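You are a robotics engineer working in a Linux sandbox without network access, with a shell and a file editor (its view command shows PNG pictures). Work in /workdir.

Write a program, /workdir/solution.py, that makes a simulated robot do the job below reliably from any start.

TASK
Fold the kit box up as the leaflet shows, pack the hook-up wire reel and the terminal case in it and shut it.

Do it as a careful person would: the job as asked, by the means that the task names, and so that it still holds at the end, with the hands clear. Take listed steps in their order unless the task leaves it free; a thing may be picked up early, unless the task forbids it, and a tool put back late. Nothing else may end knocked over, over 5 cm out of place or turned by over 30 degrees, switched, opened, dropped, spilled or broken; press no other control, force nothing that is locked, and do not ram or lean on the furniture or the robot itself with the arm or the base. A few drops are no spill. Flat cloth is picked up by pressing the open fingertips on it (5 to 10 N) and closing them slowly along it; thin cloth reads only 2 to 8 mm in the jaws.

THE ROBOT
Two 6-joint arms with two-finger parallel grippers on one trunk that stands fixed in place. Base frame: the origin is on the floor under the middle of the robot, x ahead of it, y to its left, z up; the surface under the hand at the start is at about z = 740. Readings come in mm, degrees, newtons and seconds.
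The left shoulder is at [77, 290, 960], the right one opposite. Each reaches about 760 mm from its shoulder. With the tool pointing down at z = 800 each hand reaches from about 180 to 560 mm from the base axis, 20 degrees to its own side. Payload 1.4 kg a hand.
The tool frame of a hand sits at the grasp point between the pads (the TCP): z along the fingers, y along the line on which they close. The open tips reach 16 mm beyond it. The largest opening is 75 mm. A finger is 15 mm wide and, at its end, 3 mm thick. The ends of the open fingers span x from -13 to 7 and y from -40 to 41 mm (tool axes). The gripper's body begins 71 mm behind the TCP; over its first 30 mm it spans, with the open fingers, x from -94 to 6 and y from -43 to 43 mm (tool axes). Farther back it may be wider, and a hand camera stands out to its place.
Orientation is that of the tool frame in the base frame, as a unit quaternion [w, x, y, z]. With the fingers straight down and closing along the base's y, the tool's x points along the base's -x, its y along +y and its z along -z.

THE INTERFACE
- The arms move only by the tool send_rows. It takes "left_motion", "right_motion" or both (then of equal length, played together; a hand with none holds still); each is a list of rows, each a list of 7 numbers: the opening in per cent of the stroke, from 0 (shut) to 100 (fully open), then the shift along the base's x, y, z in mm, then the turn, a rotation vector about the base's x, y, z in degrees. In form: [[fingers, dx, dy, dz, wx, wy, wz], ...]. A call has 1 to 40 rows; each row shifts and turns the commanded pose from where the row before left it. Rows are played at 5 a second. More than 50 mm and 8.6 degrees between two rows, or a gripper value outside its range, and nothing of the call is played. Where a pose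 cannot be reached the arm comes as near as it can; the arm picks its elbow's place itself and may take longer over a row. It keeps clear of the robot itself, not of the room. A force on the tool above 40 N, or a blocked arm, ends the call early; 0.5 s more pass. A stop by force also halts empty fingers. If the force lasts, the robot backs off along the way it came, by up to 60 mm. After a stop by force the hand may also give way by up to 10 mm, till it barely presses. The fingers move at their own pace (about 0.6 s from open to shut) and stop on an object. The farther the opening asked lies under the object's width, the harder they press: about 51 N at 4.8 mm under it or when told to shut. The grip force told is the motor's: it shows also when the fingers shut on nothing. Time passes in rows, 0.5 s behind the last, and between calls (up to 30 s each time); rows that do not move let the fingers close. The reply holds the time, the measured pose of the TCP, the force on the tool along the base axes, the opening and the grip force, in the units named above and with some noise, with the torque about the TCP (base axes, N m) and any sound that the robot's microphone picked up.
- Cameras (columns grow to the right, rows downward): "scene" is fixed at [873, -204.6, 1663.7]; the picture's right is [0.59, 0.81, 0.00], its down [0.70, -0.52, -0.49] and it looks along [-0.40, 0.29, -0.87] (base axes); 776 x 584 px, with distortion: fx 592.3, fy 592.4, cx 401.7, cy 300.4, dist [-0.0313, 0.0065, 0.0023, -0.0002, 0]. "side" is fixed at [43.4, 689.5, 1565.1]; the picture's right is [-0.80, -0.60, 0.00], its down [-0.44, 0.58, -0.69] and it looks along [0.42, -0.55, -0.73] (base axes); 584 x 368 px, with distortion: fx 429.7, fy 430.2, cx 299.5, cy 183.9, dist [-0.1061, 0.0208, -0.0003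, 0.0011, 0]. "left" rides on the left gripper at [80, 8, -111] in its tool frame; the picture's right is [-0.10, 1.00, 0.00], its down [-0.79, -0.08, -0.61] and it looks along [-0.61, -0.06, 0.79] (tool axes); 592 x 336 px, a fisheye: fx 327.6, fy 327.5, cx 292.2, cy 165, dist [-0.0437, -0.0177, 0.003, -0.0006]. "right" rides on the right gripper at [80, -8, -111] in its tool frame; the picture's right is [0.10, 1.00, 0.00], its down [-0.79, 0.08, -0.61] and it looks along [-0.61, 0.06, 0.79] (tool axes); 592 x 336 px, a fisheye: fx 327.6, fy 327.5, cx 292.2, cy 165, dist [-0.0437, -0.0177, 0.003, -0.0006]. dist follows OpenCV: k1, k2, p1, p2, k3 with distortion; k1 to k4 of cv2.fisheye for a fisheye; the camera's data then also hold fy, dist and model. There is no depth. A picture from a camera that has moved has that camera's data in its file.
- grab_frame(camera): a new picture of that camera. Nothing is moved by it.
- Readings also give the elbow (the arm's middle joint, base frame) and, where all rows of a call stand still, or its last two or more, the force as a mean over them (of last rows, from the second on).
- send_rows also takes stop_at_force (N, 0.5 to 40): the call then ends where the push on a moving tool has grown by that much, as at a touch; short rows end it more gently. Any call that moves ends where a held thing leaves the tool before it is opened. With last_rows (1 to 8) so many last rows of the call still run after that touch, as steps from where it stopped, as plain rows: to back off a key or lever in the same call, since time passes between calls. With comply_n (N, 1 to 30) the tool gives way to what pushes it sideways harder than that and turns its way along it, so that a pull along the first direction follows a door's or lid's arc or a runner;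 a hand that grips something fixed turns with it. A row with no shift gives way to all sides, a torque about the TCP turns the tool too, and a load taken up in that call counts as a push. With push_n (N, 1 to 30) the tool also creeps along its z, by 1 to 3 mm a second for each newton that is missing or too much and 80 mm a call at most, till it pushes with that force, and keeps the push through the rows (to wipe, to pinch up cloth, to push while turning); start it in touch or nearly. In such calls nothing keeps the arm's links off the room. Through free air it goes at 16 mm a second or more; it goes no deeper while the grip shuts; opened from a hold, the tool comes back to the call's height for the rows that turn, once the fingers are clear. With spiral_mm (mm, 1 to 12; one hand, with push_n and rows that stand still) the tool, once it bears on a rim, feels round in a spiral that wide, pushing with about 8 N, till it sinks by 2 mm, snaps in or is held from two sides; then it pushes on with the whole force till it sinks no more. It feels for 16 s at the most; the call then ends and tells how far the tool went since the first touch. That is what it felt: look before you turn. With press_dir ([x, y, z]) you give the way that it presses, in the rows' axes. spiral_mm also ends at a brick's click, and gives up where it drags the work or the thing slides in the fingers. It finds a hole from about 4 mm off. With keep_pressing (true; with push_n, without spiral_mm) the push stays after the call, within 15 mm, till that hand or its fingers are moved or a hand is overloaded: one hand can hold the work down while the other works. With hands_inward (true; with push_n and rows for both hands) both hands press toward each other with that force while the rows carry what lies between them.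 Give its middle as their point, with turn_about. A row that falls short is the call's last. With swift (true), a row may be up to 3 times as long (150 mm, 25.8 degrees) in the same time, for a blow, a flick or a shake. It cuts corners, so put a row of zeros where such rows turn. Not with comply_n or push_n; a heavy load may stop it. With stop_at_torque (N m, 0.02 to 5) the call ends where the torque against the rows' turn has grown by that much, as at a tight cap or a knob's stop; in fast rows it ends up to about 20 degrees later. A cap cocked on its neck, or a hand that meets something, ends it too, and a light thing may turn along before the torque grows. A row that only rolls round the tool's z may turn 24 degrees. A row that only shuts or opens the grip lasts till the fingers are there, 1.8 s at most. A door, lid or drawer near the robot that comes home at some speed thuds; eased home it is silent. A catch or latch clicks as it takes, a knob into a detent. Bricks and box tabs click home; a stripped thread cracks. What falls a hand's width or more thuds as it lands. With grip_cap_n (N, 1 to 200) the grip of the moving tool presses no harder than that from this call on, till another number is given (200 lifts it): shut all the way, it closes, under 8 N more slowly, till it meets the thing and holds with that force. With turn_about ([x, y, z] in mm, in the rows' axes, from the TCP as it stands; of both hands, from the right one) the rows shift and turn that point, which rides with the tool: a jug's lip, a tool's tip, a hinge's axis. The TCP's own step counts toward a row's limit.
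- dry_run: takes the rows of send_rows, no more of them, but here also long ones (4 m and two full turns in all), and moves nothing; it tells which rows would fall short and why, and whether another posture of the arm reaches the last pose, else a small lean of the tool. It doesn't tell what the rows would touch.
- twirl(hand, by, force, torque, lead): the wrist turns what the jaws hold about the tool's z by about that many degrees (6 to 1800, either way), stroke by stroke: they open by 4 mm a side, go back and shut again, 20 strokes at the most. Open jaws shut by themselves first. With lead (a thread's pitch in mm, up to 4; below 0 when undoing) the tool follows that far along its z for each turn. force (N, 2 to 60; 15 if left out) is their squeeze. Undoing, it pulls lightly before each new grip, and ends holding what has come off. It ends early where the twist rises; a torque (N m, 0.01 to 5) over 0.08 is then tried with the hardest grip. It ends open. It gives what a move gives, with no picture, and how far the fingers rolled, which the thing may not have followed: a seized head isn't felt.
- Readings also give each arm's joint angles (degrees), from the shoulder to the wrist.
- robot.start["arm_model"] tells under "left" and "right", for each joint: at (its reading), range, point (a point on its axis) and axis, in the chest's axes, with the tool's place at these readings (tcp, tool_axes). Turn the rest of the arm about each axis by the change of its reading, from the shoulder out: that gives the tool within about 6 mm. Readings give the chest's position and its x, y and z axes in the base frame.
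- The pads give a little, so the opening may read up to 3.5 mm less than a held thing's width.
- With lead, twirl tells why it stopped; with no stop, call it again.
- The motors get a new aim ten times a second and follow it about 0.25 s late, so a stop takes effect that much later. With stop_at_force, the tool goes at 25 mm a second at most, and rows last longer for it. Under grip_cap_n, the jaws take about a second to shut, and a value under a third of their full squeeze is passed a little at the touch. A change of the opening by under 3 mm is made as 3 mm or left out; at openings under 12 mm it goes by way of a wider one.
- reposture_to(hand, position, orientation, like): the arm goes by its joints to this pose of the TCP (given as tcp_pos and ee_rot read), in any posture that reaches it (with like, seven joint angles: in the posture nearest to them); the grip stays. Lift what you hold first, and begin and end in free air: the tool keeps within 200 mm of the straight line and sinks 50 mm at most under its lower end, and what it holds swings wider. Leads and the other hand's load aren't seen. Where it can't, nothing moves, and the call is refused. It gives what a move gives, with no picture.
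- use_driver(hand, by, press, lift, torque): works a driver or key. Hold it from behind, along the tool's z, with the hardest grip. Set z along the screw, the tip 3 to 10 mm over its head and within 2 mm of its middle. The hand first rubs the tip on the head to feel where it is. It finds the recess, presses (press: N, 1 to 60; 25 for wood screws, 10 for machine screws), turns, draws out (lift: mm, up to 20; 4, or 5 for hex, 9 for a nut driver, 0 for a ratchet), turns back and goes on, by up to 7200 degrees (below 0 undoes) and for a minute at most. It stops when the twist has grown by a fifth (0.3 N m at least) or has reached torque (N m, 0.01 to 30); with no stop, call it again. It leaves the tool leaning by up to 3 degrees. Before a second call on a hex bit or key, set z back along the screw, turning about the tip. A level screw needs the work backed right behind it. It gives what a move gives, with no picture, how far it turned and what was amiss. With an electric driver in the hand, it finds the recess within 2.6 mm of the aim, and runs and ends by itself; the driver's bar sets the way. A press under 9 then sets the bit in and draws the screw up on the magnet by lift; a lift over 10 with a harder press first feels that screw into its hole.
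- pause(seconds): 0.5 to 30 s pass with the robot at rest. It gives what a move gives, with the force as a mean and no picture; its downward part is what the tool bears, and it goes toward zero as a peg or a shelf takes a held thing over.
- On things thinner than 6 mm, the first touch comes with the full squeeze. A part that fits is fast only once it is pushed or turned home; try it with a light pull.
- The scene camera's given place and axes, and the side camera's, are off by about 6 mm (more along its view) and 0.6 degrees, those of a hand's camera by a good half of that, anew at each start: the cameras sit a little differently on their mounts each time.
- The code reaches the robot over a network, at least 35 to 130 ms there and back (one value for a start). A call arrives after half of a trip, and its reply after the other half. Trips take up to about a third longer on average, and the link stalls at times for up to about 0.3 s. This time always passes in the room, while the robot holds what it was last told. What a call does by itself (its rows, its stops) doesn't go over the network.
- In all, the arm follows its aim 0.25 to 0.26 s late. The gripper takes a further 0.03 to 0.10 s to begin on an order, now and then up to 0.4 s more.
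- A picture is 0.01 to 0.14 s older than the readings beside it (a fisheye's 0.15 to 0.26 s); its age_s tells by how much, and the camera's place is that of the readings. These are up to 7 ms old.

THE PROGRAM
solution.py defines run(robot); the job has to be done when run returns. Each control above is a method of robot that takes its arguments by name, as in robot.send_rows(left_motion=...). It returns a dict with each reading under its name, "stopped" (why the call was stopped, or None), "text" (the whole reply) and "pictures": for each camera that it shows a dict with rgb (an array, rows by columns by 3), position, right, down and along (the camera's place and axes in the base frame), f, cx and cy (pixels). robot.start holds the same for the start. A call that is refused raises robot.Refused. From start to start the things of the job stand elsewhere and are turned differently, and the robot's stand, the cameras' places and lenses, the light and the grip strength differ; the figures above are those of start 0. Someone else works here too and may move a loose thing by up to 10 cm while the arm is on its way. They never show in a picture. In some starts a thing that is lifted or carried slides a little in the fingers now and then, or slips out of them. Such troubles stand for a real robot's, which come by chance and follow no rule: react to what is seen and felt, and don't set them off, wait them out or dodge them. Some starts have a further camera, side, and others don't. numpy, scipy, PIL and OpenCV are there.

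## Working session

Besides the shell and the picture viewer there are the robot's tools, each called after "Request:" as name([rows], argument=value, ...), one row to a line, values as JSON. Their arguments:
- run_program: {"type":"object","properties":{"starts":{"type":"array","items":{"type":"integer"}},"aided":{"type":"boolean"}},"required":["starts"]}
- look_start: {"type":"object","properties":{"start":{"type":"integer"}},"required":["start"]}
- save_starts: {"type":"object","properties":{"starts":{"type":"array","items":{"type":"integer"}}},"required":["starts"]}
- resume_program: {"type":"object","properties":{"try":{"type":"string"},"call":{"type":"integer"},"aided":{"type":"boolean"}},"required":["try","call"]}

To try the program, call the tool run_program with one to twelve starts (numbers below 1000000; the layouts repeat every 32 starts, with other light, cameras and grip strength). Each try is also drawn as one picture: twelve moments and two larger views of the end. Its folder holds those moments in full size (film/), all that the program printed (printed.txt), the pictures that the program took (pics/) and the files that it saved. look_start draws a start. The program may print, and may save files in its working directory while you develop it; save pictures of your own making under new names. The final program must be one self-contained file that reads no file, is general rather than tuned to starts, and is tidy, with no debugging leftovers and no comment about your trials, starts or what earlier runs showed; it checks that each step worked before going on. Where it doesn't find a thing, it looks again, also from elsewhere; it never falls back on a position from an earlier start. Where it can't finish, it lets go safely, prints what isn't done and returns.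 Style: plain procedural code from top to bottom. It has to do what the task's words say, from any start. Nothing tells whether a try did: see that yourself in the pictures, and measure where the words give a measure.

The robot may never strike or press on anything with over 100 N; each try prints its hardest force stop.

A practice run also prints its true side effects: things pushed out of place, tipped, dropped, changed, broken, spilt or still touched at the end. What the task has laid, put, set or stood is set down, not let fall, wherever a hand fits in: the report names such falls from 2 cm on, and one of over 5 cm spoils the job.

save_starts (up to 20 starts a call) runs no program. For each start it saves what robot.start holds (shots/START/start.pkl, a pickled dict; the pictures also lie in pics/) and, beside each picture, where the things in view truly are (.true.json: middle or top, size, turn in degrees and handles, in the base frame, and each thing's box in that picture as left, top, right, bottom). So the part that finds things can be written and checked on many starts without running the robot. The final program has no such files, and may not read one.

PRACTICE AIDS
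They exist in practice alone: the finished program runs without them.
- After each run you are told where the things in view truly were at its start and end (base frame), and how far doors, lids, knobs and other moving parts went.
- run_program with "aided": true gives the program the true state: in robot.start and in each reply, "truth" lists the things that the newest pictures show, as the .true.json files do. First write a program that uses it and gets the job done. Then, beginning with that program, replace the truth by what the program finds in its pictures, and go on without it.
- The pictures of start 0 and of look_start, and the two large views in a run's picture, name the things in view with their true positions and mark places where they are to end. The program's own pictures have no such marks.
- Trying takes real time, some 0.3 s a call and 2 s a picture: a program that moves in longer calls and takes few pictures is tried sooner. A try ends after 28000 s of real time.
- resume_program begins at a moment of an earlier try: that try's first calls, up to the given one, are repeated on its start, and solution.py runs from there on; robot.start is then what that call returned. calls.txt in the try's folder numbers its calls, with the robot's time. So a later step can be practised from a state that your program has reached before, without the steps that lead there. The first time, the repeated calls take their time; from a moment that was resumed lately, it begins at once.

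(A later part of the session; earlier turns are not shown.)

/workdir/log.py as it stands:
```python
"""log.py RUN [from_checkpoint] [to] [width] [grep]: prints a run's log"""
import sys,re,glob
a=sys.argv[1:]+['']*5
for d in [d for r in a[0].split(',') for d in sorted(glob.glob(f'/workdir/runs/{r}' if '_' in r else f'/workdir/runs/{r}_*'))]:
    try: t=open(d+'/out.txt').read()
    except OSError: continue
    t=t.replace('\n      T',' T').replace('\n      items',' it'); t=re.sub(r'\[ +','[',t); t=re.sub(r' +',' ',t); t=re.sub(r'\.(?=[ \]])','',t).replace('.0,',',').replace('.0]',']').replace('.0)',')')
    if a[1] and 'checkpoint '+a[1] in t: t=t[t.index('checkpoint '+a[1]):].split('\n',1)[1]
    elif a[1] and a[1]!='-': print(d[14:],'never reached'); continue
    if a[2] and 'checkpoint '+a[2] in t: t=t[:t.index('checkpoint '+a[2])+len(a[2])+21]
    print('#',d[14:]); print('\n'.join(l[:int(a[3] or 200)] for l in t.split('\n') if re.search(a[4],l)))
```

```bash
cd /workdir && head -c 29000 task.py
```

```text
from core import *

REEL, CASE = "hook-up wire reel", "terminal case"


def part(side, name):
    return f"{NAME[side]} {name}"


def lean(out=0, back=0, roll=0):
    """Tool axes for the left hand: its top leans out to its own side and back toward the robot,
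    and its body is rolled toward the other hand."""
    return rx(-out) @ ry(-back) @ rz(-roll) @ DOWN


def corner_drop(R, width=0):
    """How far the lowest corner of the fingertips lies under their middle."""
    return 5.5 * abs(R[2, 0]) + (width / 2 + 3) * abs(R[2, 1])


def park(h):
    return way(vec(280, 300, 930), DOWN, 75, side=h, frame=ROOM)


def raised(h, mm):
    p, R, width, _ = here(h)
    return p + [0, 0, mm], R, width, np.zeros(6)


def lift_off(h):
    move({h: [raised(h, 0), raised(h, 90)]})
    resync(h)


def check(holds, trouble):
    if not holds:
        raise Setback(trouble)


def check_pinch(h):
    check(1 < width_of(h) < 5, f"the {NAME[h]} hand has no hold of the card")


def withdraw():
    """Sets down what the hands hold, lets go, and takes them up and clear."""
    paths = {}
    for h in NAME:
        (p, R), width, idle = true_pose(h, read_joints(h)), S.arm[h].width, np.zeros(6)
        holds = width_of(h) > width + 1
        p, free = p - [0, 0, S.aloft * holds], 75 if width_of(h) > 6 else 24 if holds else width
        out = p + 45 * np.maximum(-R[:, 2], [-1, -1, 0.3])
        paths[h] = [(p, R, width, idle), *[(p, R, free, idle)] * 4, (out, R, free, idle), (vec(*out[:2], max(out[2], 900)), R, free, idle)]
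    S.aloft = 0
    move(paths, speed=12)
    for h in NAME:
        resync(h)
    move({h: [park(h)] for h in NAME}, spin=8, grip_cap_n=200)


def bench(x, rightmost=-75):
    """The box's place at a distance x: as near the middle as the clutter on the table leaves room for box and hands."""
    ys = np.arange(rightmost, 31, 5)
    u, v = S.clutter[:, 0] - x, S.clutter[:, 1] - ys[:, None]
    in_the_way = (u < 300) & (v > -290) & (v < np.interp(u, [140, 160, 250, 270], [180, 140, 140, 100]))
    return vec(x, ys[np.argmin(in_the_way.sum(1) + abs(ys + 15) / 10)], 0)


# ---------------------------------------------------------------- looking round

LOOKOUTS = ((280, 300, 930), (260, 130, 980)), ((370, 400, 950), (400, 130, 980))


def look_round(spots):
    """Pictures of the table from both hands."""
    cams = []
    for spot in spots:
        move({h: [way(vec(*spot), DOWN, 75, side=h, frame=ROOM)] for h in NAME}, speed=35, spin=8, rest=1)
        cams += [picture(h) for h in NAME]
    return cams


def view_box(unsure=None):
    """Looks at the whole box with both hands; unsure names creases, and the angles that they may have."""
    frame = vec(*np.clip(S.x[BOX][:2], (385, -50), (450, 30)), TABLE), np.eye(3)
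    R = lean(out=10, back=25 + 0.15 * np.clip(S.x[BOX][0] - frame[0][0], -120, 80))
    move({h: [way(vec(-95, 115, 175), R, 75, side=h, frame=frame)] for h in NAME}, spin=8, rest=1)
    doubt_box(6, 3)
    for h in NAME:
        resync(h)
    first = RIGHT if unsure and ("right" in unsure[0][0]) != ("wing" in unsure[0][0]) else LEFT
    look(first, WIDE, unsure, least=0.25)
    look(-first, WIDE)


def seek_box():
    for spots in LOOKOUTS:
        pose, score = max((search(cam, box_marks(), vec(420, 0, 0), (180, 270, 60), (18, 18, 7.5)) for cam in look_round(spots)),
                          key=lambda found: found[1])
        if score > 0.4:
            S.x[BOX] = pose
            doubt_box(30, 10)
            return
    raise GiveUp("the box isn't to be seen")


def find_blank():
    seek_box()
    look(LEFT, WIDE)
    look(RIGHT, WIDE)


def survey():
    """Sees the blank from several sides with each hand, to learn where the hands really are."""
    frame = vec(*np.clip(S.x[BOX][:2], (380, -25), (410, 0)), TABLE), np.eye(3)
    for h in NAME:
        move({-h: [park(-h)], h: [way(vec(0, 0, 150), lean(back=10), 75, side=h, frame=frame)]}, speed=35, rest=1)
        find_fingertips(look(h, WIDE))
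        for p, R in (((-30, 40, 90), lean(20, 0, 80)), ((20, 0, 70), lean(8, 25, -20)), ((-40, 0, 70), lean(25, 10, 30))):
            move({h: [way(vec(*p), R, 75, side=h, frame=frame)]}, speed=35, spin=8, rest=1)
            find_fingertips(look(h))
    move({h: [park(h)] for h in NAME}, speed=35)


# ---------------------------------------------------------------- the reel and the case

def ring(radius):
    around = np.arange(0, 360, 20)
    return np.c_[radius * cos(around), radius * sin(around), np.full(len(around), 18)]


def frame_of(u, v):
    points = grid((-u, u, u / 2), (-v, v, v / 3), (18, 18, 1))
    return points[(abs(points[:, 0]) > u - 1) | (abs(points[:, 1]) > v - 1)]


MARKS = {REEL: [(ring(22.5), "white", 1), (ring(29.5), "white", -1), (ring(22.5), "red", -2)],
         CASE: [(frame_of(13.5, 22.5), "white", 0.5), (frame_of(18, 27), "red", 0.5), (frame_of(18, 27), "white", -0.3)]}
THICKNESS = {REEL: 52, CASE: 40}


def seek_item(name, cams, middle, span):
    """Where an item lies (x, y, turn), or None."""
    pose, score = max((search(cam, MARKS[name], vec(*middle[:2], 0), (*span, 90 * (name == CASE)), (4, 4, 12)) for cam in cams),
                      key=lambda found: found[1])
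    return vec(*pose[:2], (pose[2] + 90) % 180 - 90) if score > 0.5 else None


def find_items(names=(REEL, CASE)):
    """Looks round for items, and gives the pictures."""
    cams = []
    for spots in LOOKOUTS:
        cams += look_round(spots)
        S.item.update({name: seek_item(name, cams, (390, 0), (180, 520)) for name in names})
        if all(S.item[name] is not None for name in names):
            return cams
    raise GiveUp(f"the {' or the '.join(names)} isn't to be seen")


def map_table():
    """Finds the items, and notes the other spots of the table that no picture shows as free."""
    spots = grid((450, 760, 10), (-380, 220, 10), (TABLE, TABLE, 1))
    free = np.max([seen_at(cam, cam["table"] + cam["card"], spots[None])[0] for cam in find_items()], 0) > 0.4
    for pose in S.item.values():
        free |= np.linalg.norm(spots[:, :2] - pose[:2], axis=1) < 60
    S.clutter = spots[~free]
    note(f"{S.item} clutter {len(S.clutter)} bench {bench(345)} {bench(448)}")


def over_item(h, pose, width, height, down=0):
    """A waypoint with the jaws across an item's short side."""
    return way(vec(0, 0, 5.5 + height), lean(out=12, roll=90), width, (0, 0, -down), side=h, frame=(vec(*pose[:2], TABLE), rz(pose[2])))


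def handy(h, pose, free):
    """An item's pose with the turn that suits the wrist: any turn if that is free, else its own or the opposite one."""
    bearing = np.arctan2(h * pose[1] - 290, pose[0] - 77) / RAD
    return vec(*pose[:2], h * (max(0, bearing + 35) if free else (h * pose[2] - bearing + 15) % 180 + bearing - 15))


def pick(h, name):
    """Goes down on an item step by step, following it if it moves; takes it and lifts it a little."""
    pose, S.item[name] = S.item[name], None
    move({-h: [park(-h)], h: [over_item(h, handy(h, pose, True), 75, 120)]}, speed=35, spin=8, rest=1)
    heights = [120, 65, 30, 0]
    for _ in range(8):
        seen = seek_item(name, [picture(h)], pose, (120, 120))
        check(seen is not None, f"the {name} isn't where it was")
        if np.linalg.norm((seen - pose)[:2]) < 0.15 * heights[0] + 2:
            heights.pop(0)
        pose = handy(h, seen, name == REEL)
        note(f"{name} {pose} {heights}")
        move({h: [over_item(h, pose, 75, heights[0])]}, speed=25 if heights[0] else 8, spin=8, rest=1)
        if not heights[0]:
            break
    move({h: [over_item(h, pose, THICKNESS[name] - 12, heights[0])]}, rest=4)
    check_held(h, name)
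    move({h: [over_item(h, pose, THICKNESS[name] - 12, 15)]}, speed=10, carrying=True)


def check_held(h, name):
    check(abs(width_of(h) - THICKNESS[name] + 2) < 5, f"the {name} isn't in the hand")


def put(h, name, pose, floor, height):
    """Carries the held item at a height to a pose, and sets it down."""
    grip, S.aloft = THICKNESS[name] - 12, height - floor
    move({h: [raised(h, height - 15), over_item(h, pose, grip, height)]}, spin=8, carrying=True)
    check_held(h, name)
    S.aloft = 0
    move({h: [over_item(h, pose, grip, floor + 10)]}, speed=12, carrying=True)
    move({h: [over_item(h, pose, grip, floor), over_item(h, pose, grip, floor, 2)]}, speed=4, rest=1, carrying=True)
    move({h: [over_item(h, pose, THICKNESS[name] + 16, floor, 1)]}, rest=2)
    move({h: [over_item(h, pose, THICKNESS[name] + 16, 40), over_item(h, pose, 75, 110)]}, speed=18, rest=1)
    S.item[name] = seek_item(name, [picture(h)], pose, (60, 60))
    check(S.item[name] is not None, f"the {name} isn't where it was put")


def hand_for(name):
    if S.item[name] is None:
        find_items([name])
    return LEFT if S.item[name][1] > S.x[BOX][1] else RIGHT


def clear_item(name):
    """Moves an item out of the way of the blank and the hands."""
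    h = hand_for(name)
    aside = max(h * bench(345)[1], h * bench(448)[1], h * S.x[BOX][1] - 15) + 235
    if h * S.item[name][1] < aside - 10 or S.item[name][0] > 345:
        pick(h, name)
        put(h, name, handy(h, vec(300, h * (aside + 15)), True), 0, 30)
        move({h: [park(h)]}, speed=35, spin=8)


def in_box(name):
    return rz(-S.x[BOX][2])[:2, :2] @ (S.item[name] - S.x[BOX])[:2]


def packed(name):
    """Whether an item lies in the box, clear of where the wings and the flap come down."""
    return np.all(abs(in_box(name) - [5, 0]) < [28, 43])


def pack(name, other):
    h = hand_for(name)
    if not packed(name):
        half = -np.sign(in_box(other)[1]) if packed(other) else h
        pick(h, name)
        origin, B = box_frame()
        put(h, name, vec(*(origin + B @ vec(0, 31 * half, 0))[:2], S.x[BOX][2]), 3, 64)
        note(f"packed {in_box(name)}")
    check(packed(name), f"the {name} doesn't lie in its place")


# ---------------------------------------------------------------- the tray

def centre_blank():
    """Slides the blank under two fingertips to where both hands reach all of it."""
    def finger(h, spot, height, force=(0, 0, 0)):
        away = spot - S.arm[h].points[0]
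        R = turn(unit([away[1], -away[0], 0]) * np.interp(np.linalg.norm(away[:2]), [300, 500], [8, 26])) @ DOWN
        return way(spot + [0, 0, height + corner_drop(R)], R, 0, force, frame=ROOM)

    for _ in range(16):
        (origin, B), off = box_frame(), bench(345) - S.x[BOX]
        if np.linalg.norm(off[:2]) < 7 and abs(off[2]) < 4:
            return
        grips = {h: vec(np.clip(385 - origin[0], -35, 30), 85 * h, 3) for h in NAME}
        spots = {h: origin + B @ g for h, g in grips.items()}
        off *= min(1, 35 / max(np.linalg.norm([*off[:2], 0] + (rz(off[2]) - np.eye(3)) @ B @ g) for g in grips.values()))
        shifts = {h: [*off[:2], 0] + (rz(off[2]) - np.eye(3)) @ B @ g for h, g in grips.items()}
        ends = {h: spots[h] + shifts[h] * (1.25 + 8 / (np.linalg.norm(shifts[h]) + 2)) for h in NAME}
        pull = {h: 3.5 * shifts[h] / (np.linalg.norm(shifts[h]) + 2) - [0, 0, 6] for h in NAME}
        move({h: [finger(h, spots[h], 60), finger(h, spots[h], 10)] for h in NAME})
        move({h: [finger(h, spots[h], 0), finger(h, spots[h], 0, pull[h]), finger(h, ends[h], 0, pull[h]),
                  finger(h, ends[h], 0)] for h in NAME}, speed=6)
        move({h: [finger(h, ends[h], 90)] for h in NAME}, rest=1)
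        S.x[BOX] += off
        doubt_box(8, 3)
        look(LEFT, WIDE)
        look(RIGHT)
    raise Setback("the blank doesn't slide into reach")


def press_base(h, force, spot=(3, 16)):
    """Holds the base down with the shut fingertips."""
    R = lean(out=28, back=10)
    spot = vec(*spot, 3 + corner_drop(R))
    move({h: [way(spot + [0, 0, 80], R, 0, side=h), way(spot + [0, 0, 10], R, 0, side=h)]})
    move({h: [way(spot, R, 0, side=h), way(spot, R, 0, (0, 0, -force), side=h)]}, speed=5)


def set_after(angle):
    """The angle that a crease springs back to from a fold this far."""
    return 0.55 * (angle - 10)


def on_side(angle, r):
    """A point on the left side's outer face, and the directions along it and across it."""
    radial, normal = vec(0, cos(angle), sin(angle)), vec(0, -sin(angle), cos(angle))
    return vec(0, 81.5, 1.5) + r * radial - 1.5 * normal, radial, normal


def prise_side(h):
    """Lifts a flat side by the friction of one pad on its edge, till its crease takes a set."""
    R, start = lean(out=8), max(0, fold(part(h, "side")))
    low = on_side(start, 48)[0][2]

    def pad(angle, push=0, lift=0, gap=0, height=0):
        point, radial, normal = on_side(angle, 48)
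        return way(point + [0, gap, height - low], R, 55, lift * normal - push * radial, 1, side=h)

    move({h: [pad(start, gap=7, height=60), pad(start, gap=7, height=14)]}, rest=1)
    look(h)
    move({h: [pad(start, gap=7, height=4), pad(start, 0, -5, gap=7)]}, speed=4, ramp=2.5, rest=1)
    low -= np.clip(lag(h)[2], -4, 2)
    move({h: [pad(start, 0, -2, gap=7), pad(start, 2, -2), pad(start, 4.5, -2)]}, speed=3, ramp=1.5, rest=2)
    note(f"in {low:.1f}", h)
    move({h: [pad(start, 4.5, -8), pad(start, 11.5, -6), pad(start, 11.5)]}, ramp=2.5, rest=1)
    note("seated", h)
    reached = start / 0.55 + 10
    for stages in ([(start + 7, 2), (start + 14, 4)], [(start + 21, 6)], [(start + 28, 6)], [(38, 5)]):
        if h * lag(h)[1] < -15:
            break
        move({h: [pad(angle, 11.5, lift) for angle, lift in stages]}, speed=5, rest=1)
        note(f"prise {stages[-1]}", h)
        if h * lag(h)[1] > -15:
            reached = max(reached, stages[-1][0] + lag(h)[2] / (48 * RAD))
    probe("prised")
    back = set_after(reached)
    move({h: [pad((back + reached) / 2, 3.8), pad(back + 3, gap=12, height=3)]}, speed=5)
    expect(part(h, "side"), back, 3)
    move({h: [pad(back, gap=12, height=30)]}, rest=1)
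    look(h, WIDE)


def bend_side(h, goal, hold=0):
    """Bends a side that stands clear of the table over to an angle, suiting the push to how far the finger trails."""
    R, start = lean(out=25), fold(part(h, "side"))
    depth = min(16, (on_side(start, 48)[0][2] - 3.5) / cos(25))

    def pad(angle, force, push=0, gap=0, height=0):
        point, radial, normal = on_side(angle, 48)
        point = point - depth * (vec(0, sin(25), cos(25)) if angle < 65 else radial)
        force *= np.interp(angle, [55, 70], [1 - depth / 48, 1])
        return way(point + [0, gap, height], R, 35, force * normal - radial * np.interp(angle, [10, 30, 60], [push, push / 2, 0]), 1, side=h)

    move({h: [pad(start, 0, gap=12, height=12)]}, speed=12)
    move({h: [pad(start, 0, gap=12), pad(start, 0), pad(start, 0, 4.5)]}, speed=4, ramp=2, rest=1)
    note("under", h)
    angle, force, yields = start, 162 / (48 - depth), max(0, start) / 0.55 + 10
    for end in [a for a in (100, 125) if start + 10 < a < goal] + [goal]:
        arc = np.linspace(angle, end, int((end - angle) / 10) + 2)[1:]
        move({h: [pad(a, force * min(1, (a - start) / (yields - start)), 4.5) for a in arc]}, speed=7, rest=1)
        trail = -lag(h) @ box_frame()[1].T @ unit(here(h)[3][:3])
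        note(f"swing {end:.0f} force {force:.1f} trail {trail:.1f}", h)
        check(abs(trail) < 15, "the finger has lost the side")
        angle, force = end, max(0.3, force + 0.1 * trail)
    if hold:
        move({h: [pad(goal, hold)]}, ramp=2)
        S.robot.pause(seconds=7)
    probe("over")
    back = set_after(goal) * (1.16 if hold else 1)
    move({h: [pad(a, 180 / (48 - depth) * (a - back) / (goal - back)) for a in np.linspace(goal, back, 5)[1:]] + [pad(back - 8, 0, gap=12)]}, speed=12)
    expect(part(h, "side"), back, 5)


def view_side(h):
    move({h: [raised(h, 30), way(vec(0, 110, 90), lean(out=35, roll=80), 75, side=h)]}, spin=8, rest=1)
    doubt_box(2, 1)
    look(h, WIDE)


def fold_side(h):
    name = part(h, "side")
    S.unsure = [name], range(0, 110, 15)
    move({h: [way(vec(0, 130, 110), lean(out=8), 40, side=h)]})
    press_base(-h, 18)
    for _ in range(4):
        if fold(name) < 9.5:
            prise_side(h)
    check(fold(name) >= 9.5, f"the {name} doesn't come off the table")
    if fold(name) < 22:
        bend_side(h, 60)
        look(h, WIDE)
    bend_side(h, 142, hold=11)
    for ear in ("front ear", "back ear"):
        expect(part(h, ear), -8, 3)
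    view_side(h)
    lift_off(-h)
    check(fold(name) > 81, f"the {name} doesn't stay up")


def bulge(R, normal, rise):
    """How far the shut fingers stand out from their tips' middle toward a wall that reaches up by rise."""
    corners = np.array([[x, y, 0] for x in (-5.5, 5.5) for y in (-3, 3)]) @ R.T
    edges = np.array([[-0.76, 0, -1], [-0.76, 0, -1], [0, -0.28, -1], [0, 0.28, -1]]) @ R.T
    return (np.r_[corners, corners + edges * (rise - corners[:, 2:]) / edges[:, 2:]] @ normal).max()


def push_ear(h, end, name):
    """Swings the ear at the front (end=-1) or back (end=1) of a side inward.

    The finger begins low on the ear, where it doesn't tip the side over."""
    start = fold(name)

    def tip(angle, force, gap=0, height=0):
        R = lean(out=np.interp(angle, [40, 130], [30, 10]), back=np.interp(angle, [20, 80], [12, 33] if end < 0 else [15, 0]),
                 roll=15 * (end > 0))
        radial, normal = vec(end * cos(angle), -sin(angle), 0), vec(-end * sin(angle), -cos(angle), 0)
        z = np.interp(angle, [0, 30, 70, 100], [9, 15, 26, 29] if end < 0 else [9, 13, 19, 22])
        point = vec(63.3 * end, 82, z + height) + 45 * radial - (1.5 + bulge(R, normal, 45 - z) + gap) * normal
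        return way(point, R, 0, force * (normal + radial * np.interp(angle, [90, 120], [0, 0.6])), side=h)

    move({h: [tip(start, 0, 15, 60), tip(start, 0, 15, 10), tip(start, 0, 10)]}, speed=15, spin=8)
    move({h: [tip(a, 2 if a < 30 else 1.2) for a in (10, 25, 40, 50, 65, 75, 90, 100, 110, 120, 130, 140, 147 - 3 * end) if a > start]}, speed=7, rest=1)
    S.robot.pause(seconds=6)
    probe("held")
    move({h: [tip(a, 0) for a in (125, 103, 86)] + [tip(86, 0, 6, 50)]}, speed=12)
    expect(name, 88, 5)


def right_side(h):
    """Stands a side upright again that its ears have drawn outward."""
    R = lean(out=30, back=12)
    move({h: [way(vec(-15, 110, 80), R, 0, side=h), way(vec(-15, 110, 36), R, 0, side=h)]}, speed=15, spin=8)
    move({h: [way(vec(-15, 85, 36), R, 0, (0, -2.5, 0), side=h)]}, speed=7, rest=1)
    move({h: [way(vec(-15, 105, 40), R, 0, side=h)]}, speed=10)


def fold_ear(h, end):
    name = part(h, "front ear" if end < 0 else "back ear")
    S.unsure = [name], range(0, 110, 15)
    move({h: [way(vec(0, 130, 110), lean(out=27), 0, side=h)]})
    press_base(-h, 14)
    push_ear(h, end, name)
    right_side(h)
    view_side(h)
    lift_off(-h)
    check(fold(name) > 80, f"the {name} doesn't stay in")


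def shift_tray(x, rightmost=-75):
    """Takes the tray by one side and sets it down at a distance x."""
    h, out, to = RIGHT, 90 - fold("right side"), bench(x, rightmost)

    def jaws(width, height=0):
        return way(vec(-25, 81.5 + (20 + height) * sin(out), 20 + height), lean(out=out, back=18), width, side=h)

    move({-h: [park(-h)], h: [jaws(26, 100)]}, spin=8)
    move({h: [jaws(26, 50)]}, rest=1)
    look(h)
    move({h: [jaws(26)]}, speed=10)
    move({h: [jaws(0)]}, rest=4)
    check_pinch(h)
    lifted = jaws(0, 3)
    S.x[BOX] = to
    move({h: [lifted, jaws(0, 3), jaws(0)]}, speed=8, rest=1, carrying=True)
    move({h: [jaws(26), jaws(26), jaws(26, 10), jaws(26, 100)]}, rest=1)
    doubt_box(3, 2)
    look(h, WIDE)
    check(np.all(abs(S.x[BOX] - to) < [15, 15, 7]), "the tray isn't in its place")


def tip_tray():
    """Tips the tray forward by one side, so that the table starts the front wall's fold."""
    h, out = RIGHT, 90 - fold("right side")
    S.unsure = ["front wall"], (0, 10, 20, 35)
    grip, crease = vec(-42, 81.5 + 14 * sin(out), 14), vec(-66.6, 81.5, 1.5)

    def tipped(angle, width=0, force=0, torque=0, height=0):
        Q = ry(-angle)
        lever, F = Q @ (grip - crease), vec(0, 0, -force)
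        return way(crease + lever + [0, height * sin(out), height], Q @ ry(12) @ lean(out=out), width, F,
                   torque=np.cross(-lever / 1000, F) - [0, torque, 0], side=h)

    move({-h: [park(-h)], h: [tipped(0, 26, height=110)]}, spin=8)
    move({h: [tipped(0, 26, height=50)]}, rest=1)
    look(h)
    move({h: [tipped(0, 26)]}, speed=10)
    move({h: [tipped(0)]}, rest=4)
    check_pinch(h)
    move({h: [tipped(0, 0, 10)] + [tipped(a, 0, 10, 0.3) for a in (10, 18, 25, 38, 45)]}, spin=4, rest=1)
    probe("tipped")
    check_pinch(h)
    move({h: [tipped(a, 0, 3) for a in np.linspace(45, 0, 7)] + [tipped(0, height=3)]}, spin=5)
    S.x[BOX] = bench(448)
    move({h: [tipped(0, height=3), tipped(0)]}, speed=6, rest=1)
    move({h: [tipped(0, 26), tipped(0, 26), tipped(0, 26, height=10), way(vec(-50, 70, 120), lean(out=15, back=10), 75, side=h)]}, rest=1)
    expect("front wall", 20, 2)
    doubt_box(4, 2)
    look(h, WIDE)
    check(fold("front wall") > 12, "the front wall doesn't stand off the table")


ACROSS = lean(out=27, roll=90)
FRONT = ["front wall", "wall top", "inner wall"]


def on_inner(wall, top, inner, r):
    """A point on the inner wall's outer face, and the direction into that face."""
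    slopes = np.cumsum([wall, top, inner])
    normal = vec(sin(slopes[2]), 0, cos(slopes[2]))
    return vec(-66.6 - cos(slopes) @ [48, 6.9, r], 22, 1.5 + sin(slopes) @ [48, 6.9, r]) - 1.5 * normal, normal


def roll_front():
    """Raises the front wall, rolls its top over the ears and squeezes the inner wall against it."""
    h, start = LEFT, [fold(name) for name in FRONT]

    def tip(wall, top, inner, force, width=52, gap=0, height=0):
        slope = wall + top + inner
        tilt = np.interp(slope, [20, 60, 170, 240], [14, 22, 18, 3])
        point, normal = on_inner(wall, top, inner, 30)
        if slope < 85:
            point = on_inner(wall, top, inner, 44.5)[0] + 14.5 * vec(sin(tilt - 17), 0, -cos(tilt - 17))
        radial = vec(-normal[2], 0, normal[0])
        point = point + [-np.interp(slope, [160, 200], [3, 0]) - gap, 0, height + 2 * (slope > 130)]
        return way(point, ry(-tilt) @ ACROSS, width, force * (normal - radial * np.interp(slope, [20, 65], [1.1, 0])), 1, side=h)

    def jaws(width, z=14, down=0):
        return way(vec(-68.5 + max(width, 11) / 2, 22, z), lean(out=20, roll=90), width, (0, 0, -down), side=h)

    move({h: [way(vec(-120, 60, 120), ACROSS, 14, side=h)]}, spin=8)
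    press_base(-h, 19, (13, 24))
    move({h: [tip(*start, 0, 14, gap=8, height=60), tip(*start, 0, 14, gap=8)]}, speed=15)
    for stages in ([(*start, 0, 14), (30, 4, 4, 1.3, 14), (45, 8, 8, 2.3, 14), (60, 8, 8, 2.3, 14), (75, 8, 8, 2.4, 14), (88, 8, 8, 2.7, 26)],
                   [(90, 15, 10, 4.2, 38), (90, 35, 12, 4.2)], [(90, 52, 15, 4.2, 52, 3), (90, 68, 19, 4.2, 52, 3)]):
        move({h: [tip(*np.maximum(stage[:3], start), *stage[3:]) for stage in stages]}, speed=5, rest=1)
        probe(str(stages[-1]))
    for back in (0, 12, -2, 18, 0, 18, 0):
        move({h: [tip(90, 88, 18, 5, gap=back)]}, speed=4, rest=1)
        probe(f"back {back}")
        if lag(h)[2] < 6:
            break
    move({h: [tip(90, 93, 30, 4.5, 48), tip(90, 93, 50, 4.5, 40)]}, speed=5, rest=1)
    probe("down")
    lift_off(-h)
    move({-h: [park(-h)]})
    move({h: [jaws(38, 24, 2), jaws(36, 14, 2)]}, speed=4, spin=4, rest=1)
    probe("deep")
    move({h: [jaws(24, down=2), jaws(16, down=2), jaws(0)]}, speed=2, rest=4)
    move({h: [jaws(0)]}, rest=4, grip_cap_n=18)
    probe("squeezed")
    check(6 < width_of(h) < 14, "the inner wall hasn't come down inside")
    for name, angle in (("front wall", 90), ("wall top", 80), ("inner wall", 100), ("left side", 89), ("right side", 89),
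                        ("left front ear", 90), ("right front ear", 90)):
        expect(name, angle, 3)
    for down in (17, 21, 25, 28):
        move({h: [jaws(0, down=down)]}, ramp=3, rest=2)
        probe(f"down {down}")
        if S.clicks >= 2:
            break
    move({h: [jaws(0, 10)]}, rest=2, grip_cap_n=200)
    move({h: [jaws(30, 10)]}, rest=2)
    move({h: [jaws(30, 110)]}, rest=1)
    resync(h)
    doubt_box(6, 3)
    look(h, WIDE)


def lock_front():
    """Rolls the front wall and presses its top till both tabs of the inner wall have clicked into their slots."""
    h = LEFT
    S.unsure = FRONT, ((20, 0, 0), (45, 0, 0), (48, 25, 5), (48, 50, 10), (48, 50, 35), (48, 50, 60), (88, 90, 50), (90, 85, 95))

    def tip(v, z, down=0):
        return way(vec(-61, v, z), lean(out=12, roll=90), 0, (0, 0, -down), side=h)

    if not S.clicks or fold("wall top") + fold("inner wall") < 140:
        S.clicks = 0
        roll_front()
    for v in (0, -40, 40):
        move({h: [tip(v, 110), tip(v, 65)]}, spin=8)
        move({h: [tip(v, 53), tip(v, 52, 20)]}, speed=4, rest=3)
        probe("pressed")
        move({h: [tip(v, 52), tip(v, 110)]}, rest=1)
        doubt_box(6, 3)
        if S.clicks >= 2:
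            break
        look(h, WIDE)
    check(S.clicks >= 2, "the tabs haven't clicked home")
    for name in FRONT:
        expect(name, 90, 1)
    view_box()


# ---------------------------------------------------------------- the lid

BACK = ["back wall", "lid"]
WALL, LID = 50, 46


def on_lid(h, name, spot, R, wall, lid, tab, width, force=(0, 0, 0), bend=0, tilt=0, off=0, finger=0):
    """A waypoint that rides on the lid, a wing or the flap; spot is given on the flat blank's left half, R for the upright lid."""
    k, angles = PARTS.index(name), np.zeros(len(PARTS))
    angles[[k, PARTS.index("back wall"), PARTS.index("lid")]] = tab, wall, lid
    Rs, ts = panel_frames(angles)
    R = Rs[k] @ ry(90) @ R
    return way(ts[k] + Rs[k] @ spot - off * R[:, 2], R, width, force, finger, bend * Rs[k] @ CREASE_AXIS[k] - [0, tilt, 0], side=h)


def on_wing(h, wall, lid, wing, width, **load):
    return on_lid(h, "left lid wing", vec(198, 102, 0), lean(out=44, roll=90), wall, lid, wing, width, **load)


def over_edge(h, v, depth, spare, force=(0, 0, 0), wall=WALL):
    """The jaws over the lid's side edge: one fingertip by depth in front of the lid, the other by spare behind it."""
    return on_lid(h, "lid", vec(186.5, v, depth), lean(out=68, roll=90), wall, LID, 0, depth + spare, force, finger=-1)


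def pinch(h, jaws):
    """Takes hold of the card's edge; jaws gives the waypoint for an opening and a distance off."""
    move({h: [jaws(50, 75)]}, spin=8)
    move({h: [jaws(50, 0)]}, speed=12)
    move({h: [jaws(0, 0)]}, rest=4)
    probe("pinched")
    check_pinch(h)


def let_go(*hands):
    """Opens the jaws and draws them back along the fingers."""
    poses = {h: here(h)[:2] for h in hands}
    move({h: [(p - off * R[:, 2], R, 30, np.zeros(6)) for off in (0, 0, 0, 60)] for h, (p, R) in poses.items()}, speed=15)


def braced(h, path, **options):
    """Moves a hand while the other stays where it is and bears the reaction."""
    p, R, width, _ = here(-h)
    move({h: path, -h: [(p, R, width, -np.r_[load[:3], load[3:] + np.cross((at - p) / 1000, load[:3])]) for at, _, _, load in path]}, **options)


def view_lid(unsure=None):
    for name in BACK:
        expect(name, fold(name), 4)
    view_box(unsure)


def raise_back():
    """The left hand holds the tray by a side; the right one reaches under the lid, swings it up and keeps hold of a wing."""
    h, start = RIGHT, fold("back wall")

    def holder(width, height=0, down=0):
        return way(vec(-28, 81.5, 24 + height), lean(back=20), width, (0, 0, -down), side=-h)

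    def hook(wall, push, off=0, height=0):
        slope = wall + 3 * push
        R = rz(np.interp(slope, [0, 45, 90], [30, 20, 0])) @ lean(out=np.interp(slope, [0, 45, 90], [120, 85, 45]), roll=90)
        p, *rest = on_lid(h, "left lid wing", vec(200, 117, -1.5), R, wall, 3 * push, 2 * push, 45, push * vec(-sin(slope), 0, cos(slope)),
                          off=off - 18, finger=1)
        return (p + [0, 0, height], *rest)

    move({h: [park(h)], -h: [holder(26, 100)]}, spin=8)
    move({-h: [holder(26, 45)]}, rest=1)
    look(-h)
    move({-h: [holder(26)]}, speed=10)
    move({-h: [holder(0)]}, rest=4)
    check_pinch(-h)
    lifted, flat = holder(0, 15), start < 12
    S.x[BOX], S.aloft = bench(375, -55), 45 if flat else 12
    move({-h: [lifted, holder(0, S.aloft + 3)]}, speed=10, rest=1, carrying=True)
    probe("lifted")
    if flat:
        move({h: [hook(0, 0, off=40, height=110), hook(0, 0, off=40, height=40)]}, spin=8)
        move({h: [hook(0, 0, off=35, height=18), hook(0, 0, off=10, height=26), hook(0, 0, height=36)]}, speed=10, rest=1)
        probe("under")
        move({h: [hook(5, 1.5, height=26), hook(14, 2.6)], -h: [holder(0, 26), holder(0)]}, speed=6)
    else:
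        move({-h: [holder(0)], h: [hook(start - 5, 0, off=45, height=60)]}, speed=10, spin=8)
        move({h: [hook(start - 5, 0, off=45), hook(start - 5, 0)]}, speed=10)
    S.aloft = 0
```

```bash
cd /workdir && tail -c +29001 task.py
```

```text
    move({-h: [holder(0, down=10)]}, rest=1)
    move({h: [hook(wall, 2) for wall in (31, 38, 45, 56, 63, 70, 76, 81, 86) if wall > start]}, speed=12, rest=1)
    probe("up")
    move({h: [on_wing(h, 89, 2, 0, 10, finger=1, force=(-2, 0, 0)), on_wing(h, 90, 2, 0, 0, force=(-1, 0, -2))]}, speed=4, rest=4)
    probe("pinched")
    check_pinch(h)
    move({-h: [holder(0), holder(26), holder(26), holder(26, 10), way(vec(-50, 130, 150), lean(out=15, back=15), 50, side=-h)]}, rest=1)
    expect("back wall", 88, 3)
    expect("lid", 2, 3)
    doubt_box(3, 2)
    look(-h, WIDE)


def crease_lid():
    """Raises the back wall and bends the lid forward by both wings, so that it will stand upright."""
    S.unsure = BACK, ((0, 0), (15, 0), (30, 0), (45, 0), (45, 22), (45, 45))
    if fold("lid") < 35:
        raise_back()
        move({LEFT: [way(vec(40, 190, 190), lean(out=38, roll=90), 50)]}, spin=8)
        pinch(LEFT, lambda width, off: on_wing(LEFT, 88, 2, 0, width, off=off))
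        move({h: [on_wing(h, wall, lid, 0, 0, force=(0.3, 0, -3.5), tilt=0.1) for wall, lid in ((80, 15), (70, 35), (64, 55), (58, 76))]
              for h in NAME}, speed=10, spin=5, rest=1)
        probe("creased")
        S.robot.pause(seconds=6)
        move({h: [on_wing(h, wall, lid, 0, 0) for wall, lid in ((50, 60), (45, 45))] for h in NAME}, speed=10, spin=5, rest=1)
        let_go(LEFT, RIGHT)
        probe("let go")
        for name in BACK:
            expect(name, 44, 4)
        view_box()
    check(fold("back wall") > 33 and fold("lid") > 33, "the lid doesn't stand up")


def hold_flap(h, spot, out):
    """Pinches the lid's flap and draws the box to its place; gives the waypoints of that hold."""
    def jaws(wall, lid, flap, width=0, **load):
        return on_lid(h, "lid flap", vec(*spot, 0), lean(out=out, roll=90), wall, lid, flap, width, **load)

    rest = [fold(name) for name in ("back wall", "lid", "lid flap")]
    pinch(h, lambda width, off: jaws(*rest, width, off=off))
    S.x[BOX] = bench(375, -55)
    move({h: [jaws(WALL, LID, rest[2])]}, speed=6, spin=3, rest=1)
    return jaws


def twist_wing(h, start):
    """Pinches a wing and twists it over as far as the fingers allow."""
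    pinch(h, lambda width, off: on_wing(h, WALL, LID, start, width, off=off))
    braced(h, [on_wing(h, WALL, LID, a, 0, bend=0.16) for a in np.linspace(start, 126, 10)[1:]], rest=1)
    probe("twisted")
    S.robot.pause(seconds=6)
    braced(h, [on_wing(h, WALL, LID, a, 0) for a in (111, 93, 75)])
    let_go(h)


def squeeze_wing(h, depth):
    """Sweeps a wing into the jaws and squeezes it toward the lid, so far that it will spring back to a right angle."""
    move({h: [over_edge(h, 135, 27, 16), over_edge(h, 102, 27, 16)]}, spin=8, rest=1)
    probe("regrip")
    braced(h, [over_edge(h, v, 27, spare, (back, -push, 0))
               for v, spare, push, back in ((88, 16, 0.5, 0), (78, 16, 2, 0), (68, 12, 3, 0.5), (54, 4, 3, 1))], speed=5, rest=1)
    probe("swept")
    braced(h, [over_edge(h, 50, 20, 1.5, (0, -1, 0)), over_edge(h, 48, depth, 1.5)], speed=3, rest=4, grip_cap_n=15)
    probe(f"squeezed {S.reply[NAME[h] + '_gripper_force']}")
    check(width_of(h) < 21, "the wing hasn't gone into the jaws")


def unclamp(h):
    """Lets the wing spring back with the fingertip on its face, where it can't catch the wing's edge."""
    move({h: [over_edge(h, v, depth, 2) for v, depth in ((54, 14), (60, 17), (68, 22), (78, 24), (92, 24))]}, speed=4)
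    move({h: [over_edge(h, 135, 24, 10)]}, rest=1, grip_cap_n=200)
    resync(h)


def fold_wing(h):
    name = part(h, "lid wing")
    S.unsure = [name], range(0, 110, 15)
    if fold(name) < 81:
        hold_flap(-h, (245, 45), 78)
        if fold(name) < 65:
            twist_wing(h, fold(name))
        squeeze_wing(h, 11.5)
        unclamp(h)
        let_go(-h)
        probe("let go")
        view_lid(([name], (75, 95)))
    check(fold(name) > 81, f"the {name} doesn't stay in")


def fold_flap():
    """Leans the lid back and twists its flap forward; on the way back the box is set where it is to be packed and shut."""
    h = LEFT
    S.unsure = ["lid flap"], (0, 22, 45, 68)

    def swing(to, walls, angles, torque):
        start, paths = S.x[BOX].copy(), {h: [], -h: []}
        for t in np.linspace(0, 1, 8)[1:]:
            S.x[BOX], wall = start + (to - start) * t, np.interp(t, [0, 1], walls)
            prop = 12 * torque * vec(sin(wall + LID), 0, -cos(wall + LID))
            paths[h].append(jaws(wall, LID, np.interp(t, [0, 1], angles), bend=torque, force=prop))
            paths[-h].append(over_edge(-h, 48, 15, 1.5, -prop, wall))
        move(paths, spin=5, rest=1)

    if fold("lid flap") < 55:
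        jaws = hold_flap(h, (250, 12), 40)
        squeeze_wing(-h, 15)
        swing(vec(320, -40, -3), (WALL, 8), (fold("lid flap"), 116), 0.22)
        probe("twisted")
        S.robot.pause(seconds=6)
        swing(bench(408, -25), (8, WALL), (116, 68), 0)
        probe("back")
        unclamp(-h)
        let_go(h)
        probe("let go")
        move({h: [jaws(WALL, LID, 20, 30, off=110)]}, spin=8)
        expect("lid flap", 66, 6)
        view_lid()
    check(fold("lid flap") > 52, "the lid's flap doesn't stay bent")


def lid_point(wall, lid, flap, along, down=0):
    """A point on the outer face of the lid or, with down, of its flap; and the direction into that face."""
    slopes = np.cumsum([wall, lid, flap])
    slope = slopes[2] if down else slopes[1]
    normal = vec(-sin(slope), 0, cos(slope))
    return vec(66.6 + cos(slopes) @ [48, along, down], 0, 1.5 + sin(slopes) @ [48, along, down]) - 1.5 * normal, normal


def bracket(wall, lid, forward=0, down=0, along=46, gap=0, aside=0):
    """The open right hand with one finger behind the back wall and the other on the lid."""
    on_top, normal = lid_point(wall, lid, 0, along)
    rear, front = vec(72.1 + 42 * cos(wall), 20, 44 * sin(wall) - 2), on_top - 4.5 * normal + [0, 1, 0]
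    y = unit(rear - front)
    z = unit([0, y[2], -y[1]])
    push, press = forward * vec(-1, -0.15, 0), down * normal
    return way((rear + front) / 2 + [gap, aside, 0], np.c_[np.cross(y, z), y, z], min(75, np.linalg.norm(rear - front)), push + press,
               torque=np.cross((rear - front) / 2000, push - press), side=RIGHT)


def lower_lid():
    """Stands the back wall up and lowers the lid half way, while the left hand keeps the box from sliding."""
    wall, lid = fold("back wall"), fold("lid")

    def backstop(push=0, gap=0, height=0):
        return way(vec(-70.5 - gap, -10, 30 + height), ry(-43) @ lean(out=15, roll=90), 0, (push, 0, 0))

    move({LEFT: [backstop(gap=16, height=70), backstop(gap=12)],
          RIGHT: [way(vec(60, 170, 130), lean(out=50), 60, side=RIGHT), bracket(wall, lid, along=37, gap=20, aside=110)]}, spin=8)
    move({LEFT: [backstop()], RIGHT: [bracket(wall, lid, along=37, gap=14)]}, speed=15, rest=1)
    for stages in ([(wall, lid, 0, 0, 37), (58, lid, 1.3, 0, 37), (72, lid, 2, 0, 40)], [(82, lid, 2.6, 0, 44), (88, lid + 2, 3, 0, 46)],
                   [(87, 56, 2, 0.9, 54)], [(85, 66, 0.5, 1.2, 56)]):
        move({RIGHT: [bracket(*stage) for stage in stages], LEFT: [backstop(stage[2] + 0.4 * stage[3]) for stage in stages]}, speed=6, rest=1)
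        probe(str(stages[-1]))
    check(lag(RIGHT)[2] < 11, "the wings don't go into the box")
    move({LEFT: [backstop(), backstop(gap=8)], RIGHT: [bracket(85, 66, 0, 1.2, 56)] * 2}, speed=4, rest=1)
    move({LEFT: [backstop(gap=18, height=25), way(vec(-105, 4, 75), ry(-15) @ lean(out=40, roll=90), 0)]}, spin=8, rest=1)
    expect("back wall", 87, 3)
    expect("lid", 66, 6)
    expect("lid flap", fold("lid flap"), 2)
    doubt_box(3, 3)
    look(LEFT, WIDE)
    look(RIGHT)


def tuck_flap():
    """Presses the flap in behind the front wall and the lid down on it."""
    wall, lid, flap = fold("back wall"), fold("lid"), fold("lid flap")
    R, high = ry(-35) @ lean(out=30, roll=90), 157 - wall

    def press(flap, lid, force=0, gap=0):
        point, normal = lid_point(wall, lid, flap, 123, 25)
        down = np.interp(flap, [65, 95], [25, 12])
        return way(point - (3.5 + gap) * normal + [0, 8, 0], R, 0, force * vec(cos(down), -0.15, -sin(down)))

    move({LEFT: [press(flap, lid, gap=25), press(flap, lid, gap=8)]}, speed=10, spin=8, rest=1)
    for stages in ([(flap, lid, 0), (flap + 10, lid, 2)], [(90, high, 3.8)], [(104, high, 5.3)], [(104, high + 7, 5.3)]):
        move({LEFT: [press(*stage) for stage in stages],
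              RIGHT: [bracket(85, angle, 0.8 * force, 1.2 + 0.3 * max(0, angle - high)) for _, angle, force in stages]}, speed=4, rest=1)
        probe(str(stages[-1]))
    move({LEFT: [press(100, high + 7), press(100, high + 7, gap=25)], RIGHT: [bracket(87, 80, 0, 5)] * 2}, speed=6, rest=1)
    probe("off")
    move({RIGHT: [bracket(89, 88, 0, 6)]}, speed=3, spin=2, rest=2)
    probe("pressed")
    S.robot.pause(seconds=6)
    move({RIGHT: [bracket(89, 90), bracket(89, 80, gap=10)]}, rest=2)
    lift_off(RIGHT)
    for name in ("back wall", "lid", "lid flap", "left lid wing", "right lid wing", "left back ear", "right back ear"):
        expect(name, 90, 3)


def is_shut():
    return abs(fold("back wall") + fold("lid") - 180) < 8


def shut_lid():
    S.unsure = BACK + ["lid flap"], ((45, 46, 68), (50, 58, 68), (70, 50, 68), (85, 70, 80), (90, 90, 90))
    if is_shut():
        return
    view_lid()
    if np.any(abs(S.x[BOX] - bench(408, -25)) > [20, 25, 10]):
        shift_tray(408, -25)
    lower_lid()
    tuck_flap()
    view_box(S.unsure)
    check(is_shut(), "the lid doesn't stay shut")


def finish():
    move({h: [park(h)] for h in NAME}, spin=8)
    probe("end")


def attempt(tries, step, *args):
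    """Carries out a step; after a setback it lets go, looks afresh and tries again."""
    S.unsure = None
    for again in range(tries):
        try:
            if again:
                withdraw()
                if again > 1:
                    seek_box()
                view_box(S.unsure)
            return step(*args)
        except Setback as trouble:
            setback(trouble)
    raise GiveUp("it went wrong too often")


JOB = [(1, find_blank), (3, survey), (2, map_table), (4, clear_item, REEL), (4, clear_item, CASE), (3, centre_blank),
       (4, fold_side, LEFT), (4, fold_side, RIGHT), (3, fold_ear, RIGHT, 1), (3, fold_ear, LEFT, 1), (3, shift_tray, 425),
       (3, fold_ear, RIGHT, -1), (3, fold_ear, LEFT, -1), (3, tip_tray), (3, lock_front),
       (3, crease_lid), (3, fold_wing, LEFT), (3, fold_wing, RIGHT), (3, fold_flap),
       (4, pack, REEL, CASE), (4, pack, CASE, REEL), (3, shut_lid), (1, finish)]


def setback(trouble):
    print(trouble)


def probe(tag):
    pass


def note(*a):
    pass
```

```bash
cd /workdir && cat dev.py; cat lg.sh; ./lg.sh 065_start38 tip_tray lock_front 260
```

```text
"""dev harness: logging, checkpoints, truth"""
import pickle,os,sys,time,traceback,copy
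import numpy as np, cv2
import core
from core import *
np.set_printoptions(precision=1,suppress=True,linewidth=250)
D=SimpleNamespace(n=0,truth={},tn={},cams=[],t0=time.time())
def say(*a):
    with open('out.txt','a') as f: print(*a,file=f)
class Proxy:
    def __init__(s,r): s.r=r; s.start=r.start; s.Refused=r.Refused
    def __getattr__(s,k):
        f=getattr(s.r,k)
        def g(**kw):
            r=f(**kw); D.n+=1
            for t in r.get('truth',[]) if k=='grab_frame' else []: D.truth[t['name']]=t; D.tn[t['name']]=D.n
            if k!='grab_frame':
                extra=[l[:260] for l in r['text'].split('\n') if not l.startswith(('time','left_','right_','chest','left joints','right joints','stops so far'))]
                if extra: say(f'[{D.n}] !!',extra)
            return r
        return g
def short(p): return ''.join(w[0] for w in p.split())
def tangles(since=0):
    return {n[8:]:t['now'] for n,t in D.truth.items() if 'now' in t and D.tn[n]>=since}
def tbox():
    b=D.truth['kit box']; return np.array([*b['centre'][:2],b['yaw']+90])
def truth(*cams,tag=''):
    n0=D.n+1
    for c in cams or ('scene',): keep(core.picture(c),tag)
    b=D.truth.get('kit box',{})
    T={short(k):v for k,v in sorted(tangles(n0).items())}; T['box']=(*b.get('centre'),b.get('yaw',0)+90,b.get('tilt'))
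    say(f'      T',' '.join(f'{k}={v}' for k,v in T.items() if np.abs(np.subtract(v,D.said.get(k,0))).max()>0.7)); D.said.update({k:v for k,v in T.items() if np.abs(np.subtract(v,D.said.get(k,0))).max()>0.7})
def keep(cam,tag):
    c={k:v for k,v in cam.items() if k not in('soft','rgb','table','card','white','red')}
    D.cams.append(dict(n=D.n,tag=tag,cam=c,x=S.x.copy(),P=S.P.copy(),slack={h:a.slack.copy() for h,a in S.arm.items()},ang=tangles(D.n),truth={k:v for k,v in D.truth.items() if D.tn[k]==D.n},reply={k:v for k,v in S.reply.items() if k not in('pictures','truth','text','arm_model')}))
def show(tag,*hs):
    o=f'[{D.n}] {tag}'; c,B=box_frame()
    for h in hs:
        p,R=true_pose(h,read_joints(h))
        o+=f' {NAME[h][0]}: tip{B.T@(p-c)} lag{lag(h)} F{B.T@np.array(S.reply[NAME[h]+"_contact_force"])} w{width_of(h)}'
    say(o)
def use_truth(box=False):
    for p,a in tangles().items(): expect(p,a,0.5)
    if box:
        for i,v in enumerate(tbox()): believe(30+i,v,0.7)
def checkpoint(name):
    st={k:v for k,v in vars(S).items() if k not in('robot','reply')}
    st['reply']={k:v for k,v in S.reply.items() if k not in('pictures','truth')}
    pickle.dump((D.n,st,D.truth,D.tn),open(f'ck_{name}.pkl','wb')); say(f'== checkpoint {name} call {D.n} t={S.reply["time"]} cpu={time.process_time():.0f}')
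def job_names(job): return [f.__name__+''.join({1:'L',-1:'R'}.get(a,str(a)[-4:]) if i==0 else {1:'b',-1:'f'}.get(a,'') for i,a in enumerate(args)) for _,f,*args in job]
def run_steps(robot,job,resume=None,stop=None):
    import task
    robot=Proxy(robot); names=job_names(job); first=0
    if resume is None and robot.start['time']>1:
        import glob
        for f in sorted(glob.glob('/workdir/runs/0[6-9]*/ck_*.pkl')+glob.glob('/workdir/runs/1*/ck_*.pkl'),key=os.path.getmtime):
            n,st=pickle.load(open(f,'rb'))[:2]
            if abs(st['reply']['time']-robot.start['time'])<0.8 and max(np.abs(np.subtract(st['reply'][k],robot.start[k])).max() for k in('left_tcp_pos','right_tcp_pos'))<1: resume=(f.split('/')[-2],f.split('/')[-1][3:-4])
        say('resumed',resume)
    if resume:
        run,name=resume[:2]; D.n,st,D.truth,D.tn=pickle.load(open(f'/workdir/runs/{run}/ck_{name}.pkl','rb')); vars(S).update(st); S.robot=robot
        for k,v in dict(clicks=0,aloft=0,unsure=None).items(): vars(S).setdefault(k,v)
        first=names.index(resume[2]) if len(resume)>2 else names.index(name)+1
    else:
        set_up(robot)
        for t in robot.start.get('truth',[]): D.truth[t['name']]=t; D.tn[t['name']]=0
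    try:
        for name,step in list(zip(names,job))[first:]:
            task.attempt(*step); checkpoint(name)
            if name==stop: break
    except Exception as e:
        say("FAILED",repr(e),[f"{f.name}:{f.lineno}" for f in traceback.extract_tb(e.__traceback__)][1:])
        if isinstance(e,GiveUp):
            try: task.withdraw()
            except Setback as e: say('withdraw failed',e)
    D.said.clear(); truth('scene')
    pickle.dump((D.cams,S.arm),open('cams.pkl','wb'))
def draw(cam,eye,axes,angles,s=2):
    im=cv2.resize(cam['rgb'][...,::-1],None,fx=s,fy=s,interpolation=cv2.INTER_CUBIC)
    for p in edges_in_view(cam,eye,axes,angles).px: cv2.circle(im,tuple(np.int32((p+.5)*s*16-8)),18,(0,0,255),-1,shift=4)
    return im
def hook(task):
    """logs every look; with D.fix the true crease angles replace the seen ones"""
    def lk(h,*a,**kw):
        x0,P0=S.x.copy(),S.P.copy()
        try: cam=core.look(h,*a,**kw)
        finally: keep(D.last,'look'); D.cams[-1].update(x0=x0,P0=P0)
        T=tangles(D.n); sd=np.sqrt(np.diag(S.P))[FOLD]
        o=' '.join(f'{short(p)}={fold(p):.0f}~{sd[k]:.0f}/{T.get(p,"?")}' for k,p in enumerate(PARTS) if sd[k]>0.6 or abs(fold(p)-T.get(p,fold(p)))>1 or np.sqrt(np.diag(P0))[FOLD][k]>2)
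        say(f'[{D.n}]   look {NAME[h][0]} {len(cam["matched"])}/{len(cam["expected"])} off{share_off_box(cam):.2f} box',S.x[BOX],'err',S.x[BOX]-tbox() if D.tn.get('kit box')==D.n else '',o)
        if D.fix:
            for p,a in T.items():
                if abs(fold(p)-a)>1: expect(p,a,0.5)
        return cam
    def probe(tag): show(tag,*[h for h in NAME if S.arm[h].wrench[2]>-13 and true_pose(h,S.arm[h].q)[0][2]<920]); truth('scene',tag=tag)
    def pic(h):
        cam=core.picture(h); keep(cam,'pic'); say('      items',[(D.truth[k]['centre'],D.truth[k]['yaw']+90,D.truth[k]['tilt']) for k in (task.REEL,task.CASE) if D.tn.get(k)==D.n]); return cam
    def setback(e): say(f'[{D.n}] SETBACK',e,[f'{f.name}:{f.lineno}' for f in traceback.extract_tb(e.__traceback__)][1:]); truth('scene',tag='setback')
    task.setback=setback; task.picture=pic; task.look=lk; task.probe=probe; task.note=lambda t,*h: show('  '+t,*h)
_picture=core.picture
def _pic(h):
    D.last=_picture(h); return D.last
core.picture=_pic
D.fix=False; D.strict=True; D.said={}
#!/bin/bash
# lg.sh RUN from to width [drop-regex of look fields]
python3 /workdir/log.py "$1" "$2" "$3" 999 "$6" | sed -E "s/ (${5:-ls|rs|lfe|rfe|fw|wt|iw|lbe|rbe})=[-0-9.]+(~[0-9]+\/[-0-9.?]+)?//g; s/np.float64//g; s/(\.[0-9])[0-9]{4,}/\1/g" | cut -c1-${4:-250}
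# 065_start38
[231] (88, 8, 8, 2.7, 26) l: tip[-73.5 22.9 80.6] lag[3.5 0.9 -0.7] F[-3.7 0.5 2.3] w26.2 T box=(455, -57, 741, -1, 0)
[233] (90, 35, 12, 4.2) l: tip[-65.7 21.9 69.8] lag[3.6 -0.1 -0.4] F[-4.5 2.1 3.9] w51.5 T
[235] (90, 68, 19, 4.2, 52, 3) l: tip[-56.8 20.5 53 ] lag[3.2 -1.5 3.2] F[-3.7 2.3 8.1] w51.8 T
[237] back 0 l: tip[-59.6 21.6 34.8] lag[-3.4 -0.4 -4.5] F[0.4 -0.6 4.2] w51.8 T
[239] down l: tip[-62.4 20.3 26.2] lag[-2 -1.7 -0.3] F[0.9 0.9 4.1] w40.6 T
[243] deep l: tip[-52 22.4 13.8] lag[-1.5 0.4 -0.2] F[-0.2 0.3 2.9] w34.6 T box=(454, -56, 741, 0, 0)
[246] squeezed l: tip[-56.6 20.8 14 ] lag[6.4 -1.2 0 ] F[2.1 -1.4 -0.3] w9.0 T bw=-0.9 box=(461, -58, 743, -1, 1)
[248] down 17 T box=(460, -58, 743, -1, 1)
[250] down 21 T
[252] !! ['heard: click, click']
[252] down 25 T box=(460, -58, 742, -1, 1)
[257] look l 115/153 off0.00 box [459.3 -67.2 -1.7] err [-0.7 -9.2 -0.7]
[259] pressed T bw=0.0 box=(433, -54, 741, -1, 0)
[263] look l 224/266 off0.00 box [430.1 -58.5 -1.2] err [-2.9 -4.5 -0.2]
[264] look r 205/235 off0.00 box [428.6 -61.3 -1.8] err [-4.4 -7.3 -0.8]
== checkpoint lock_front call 264 
```

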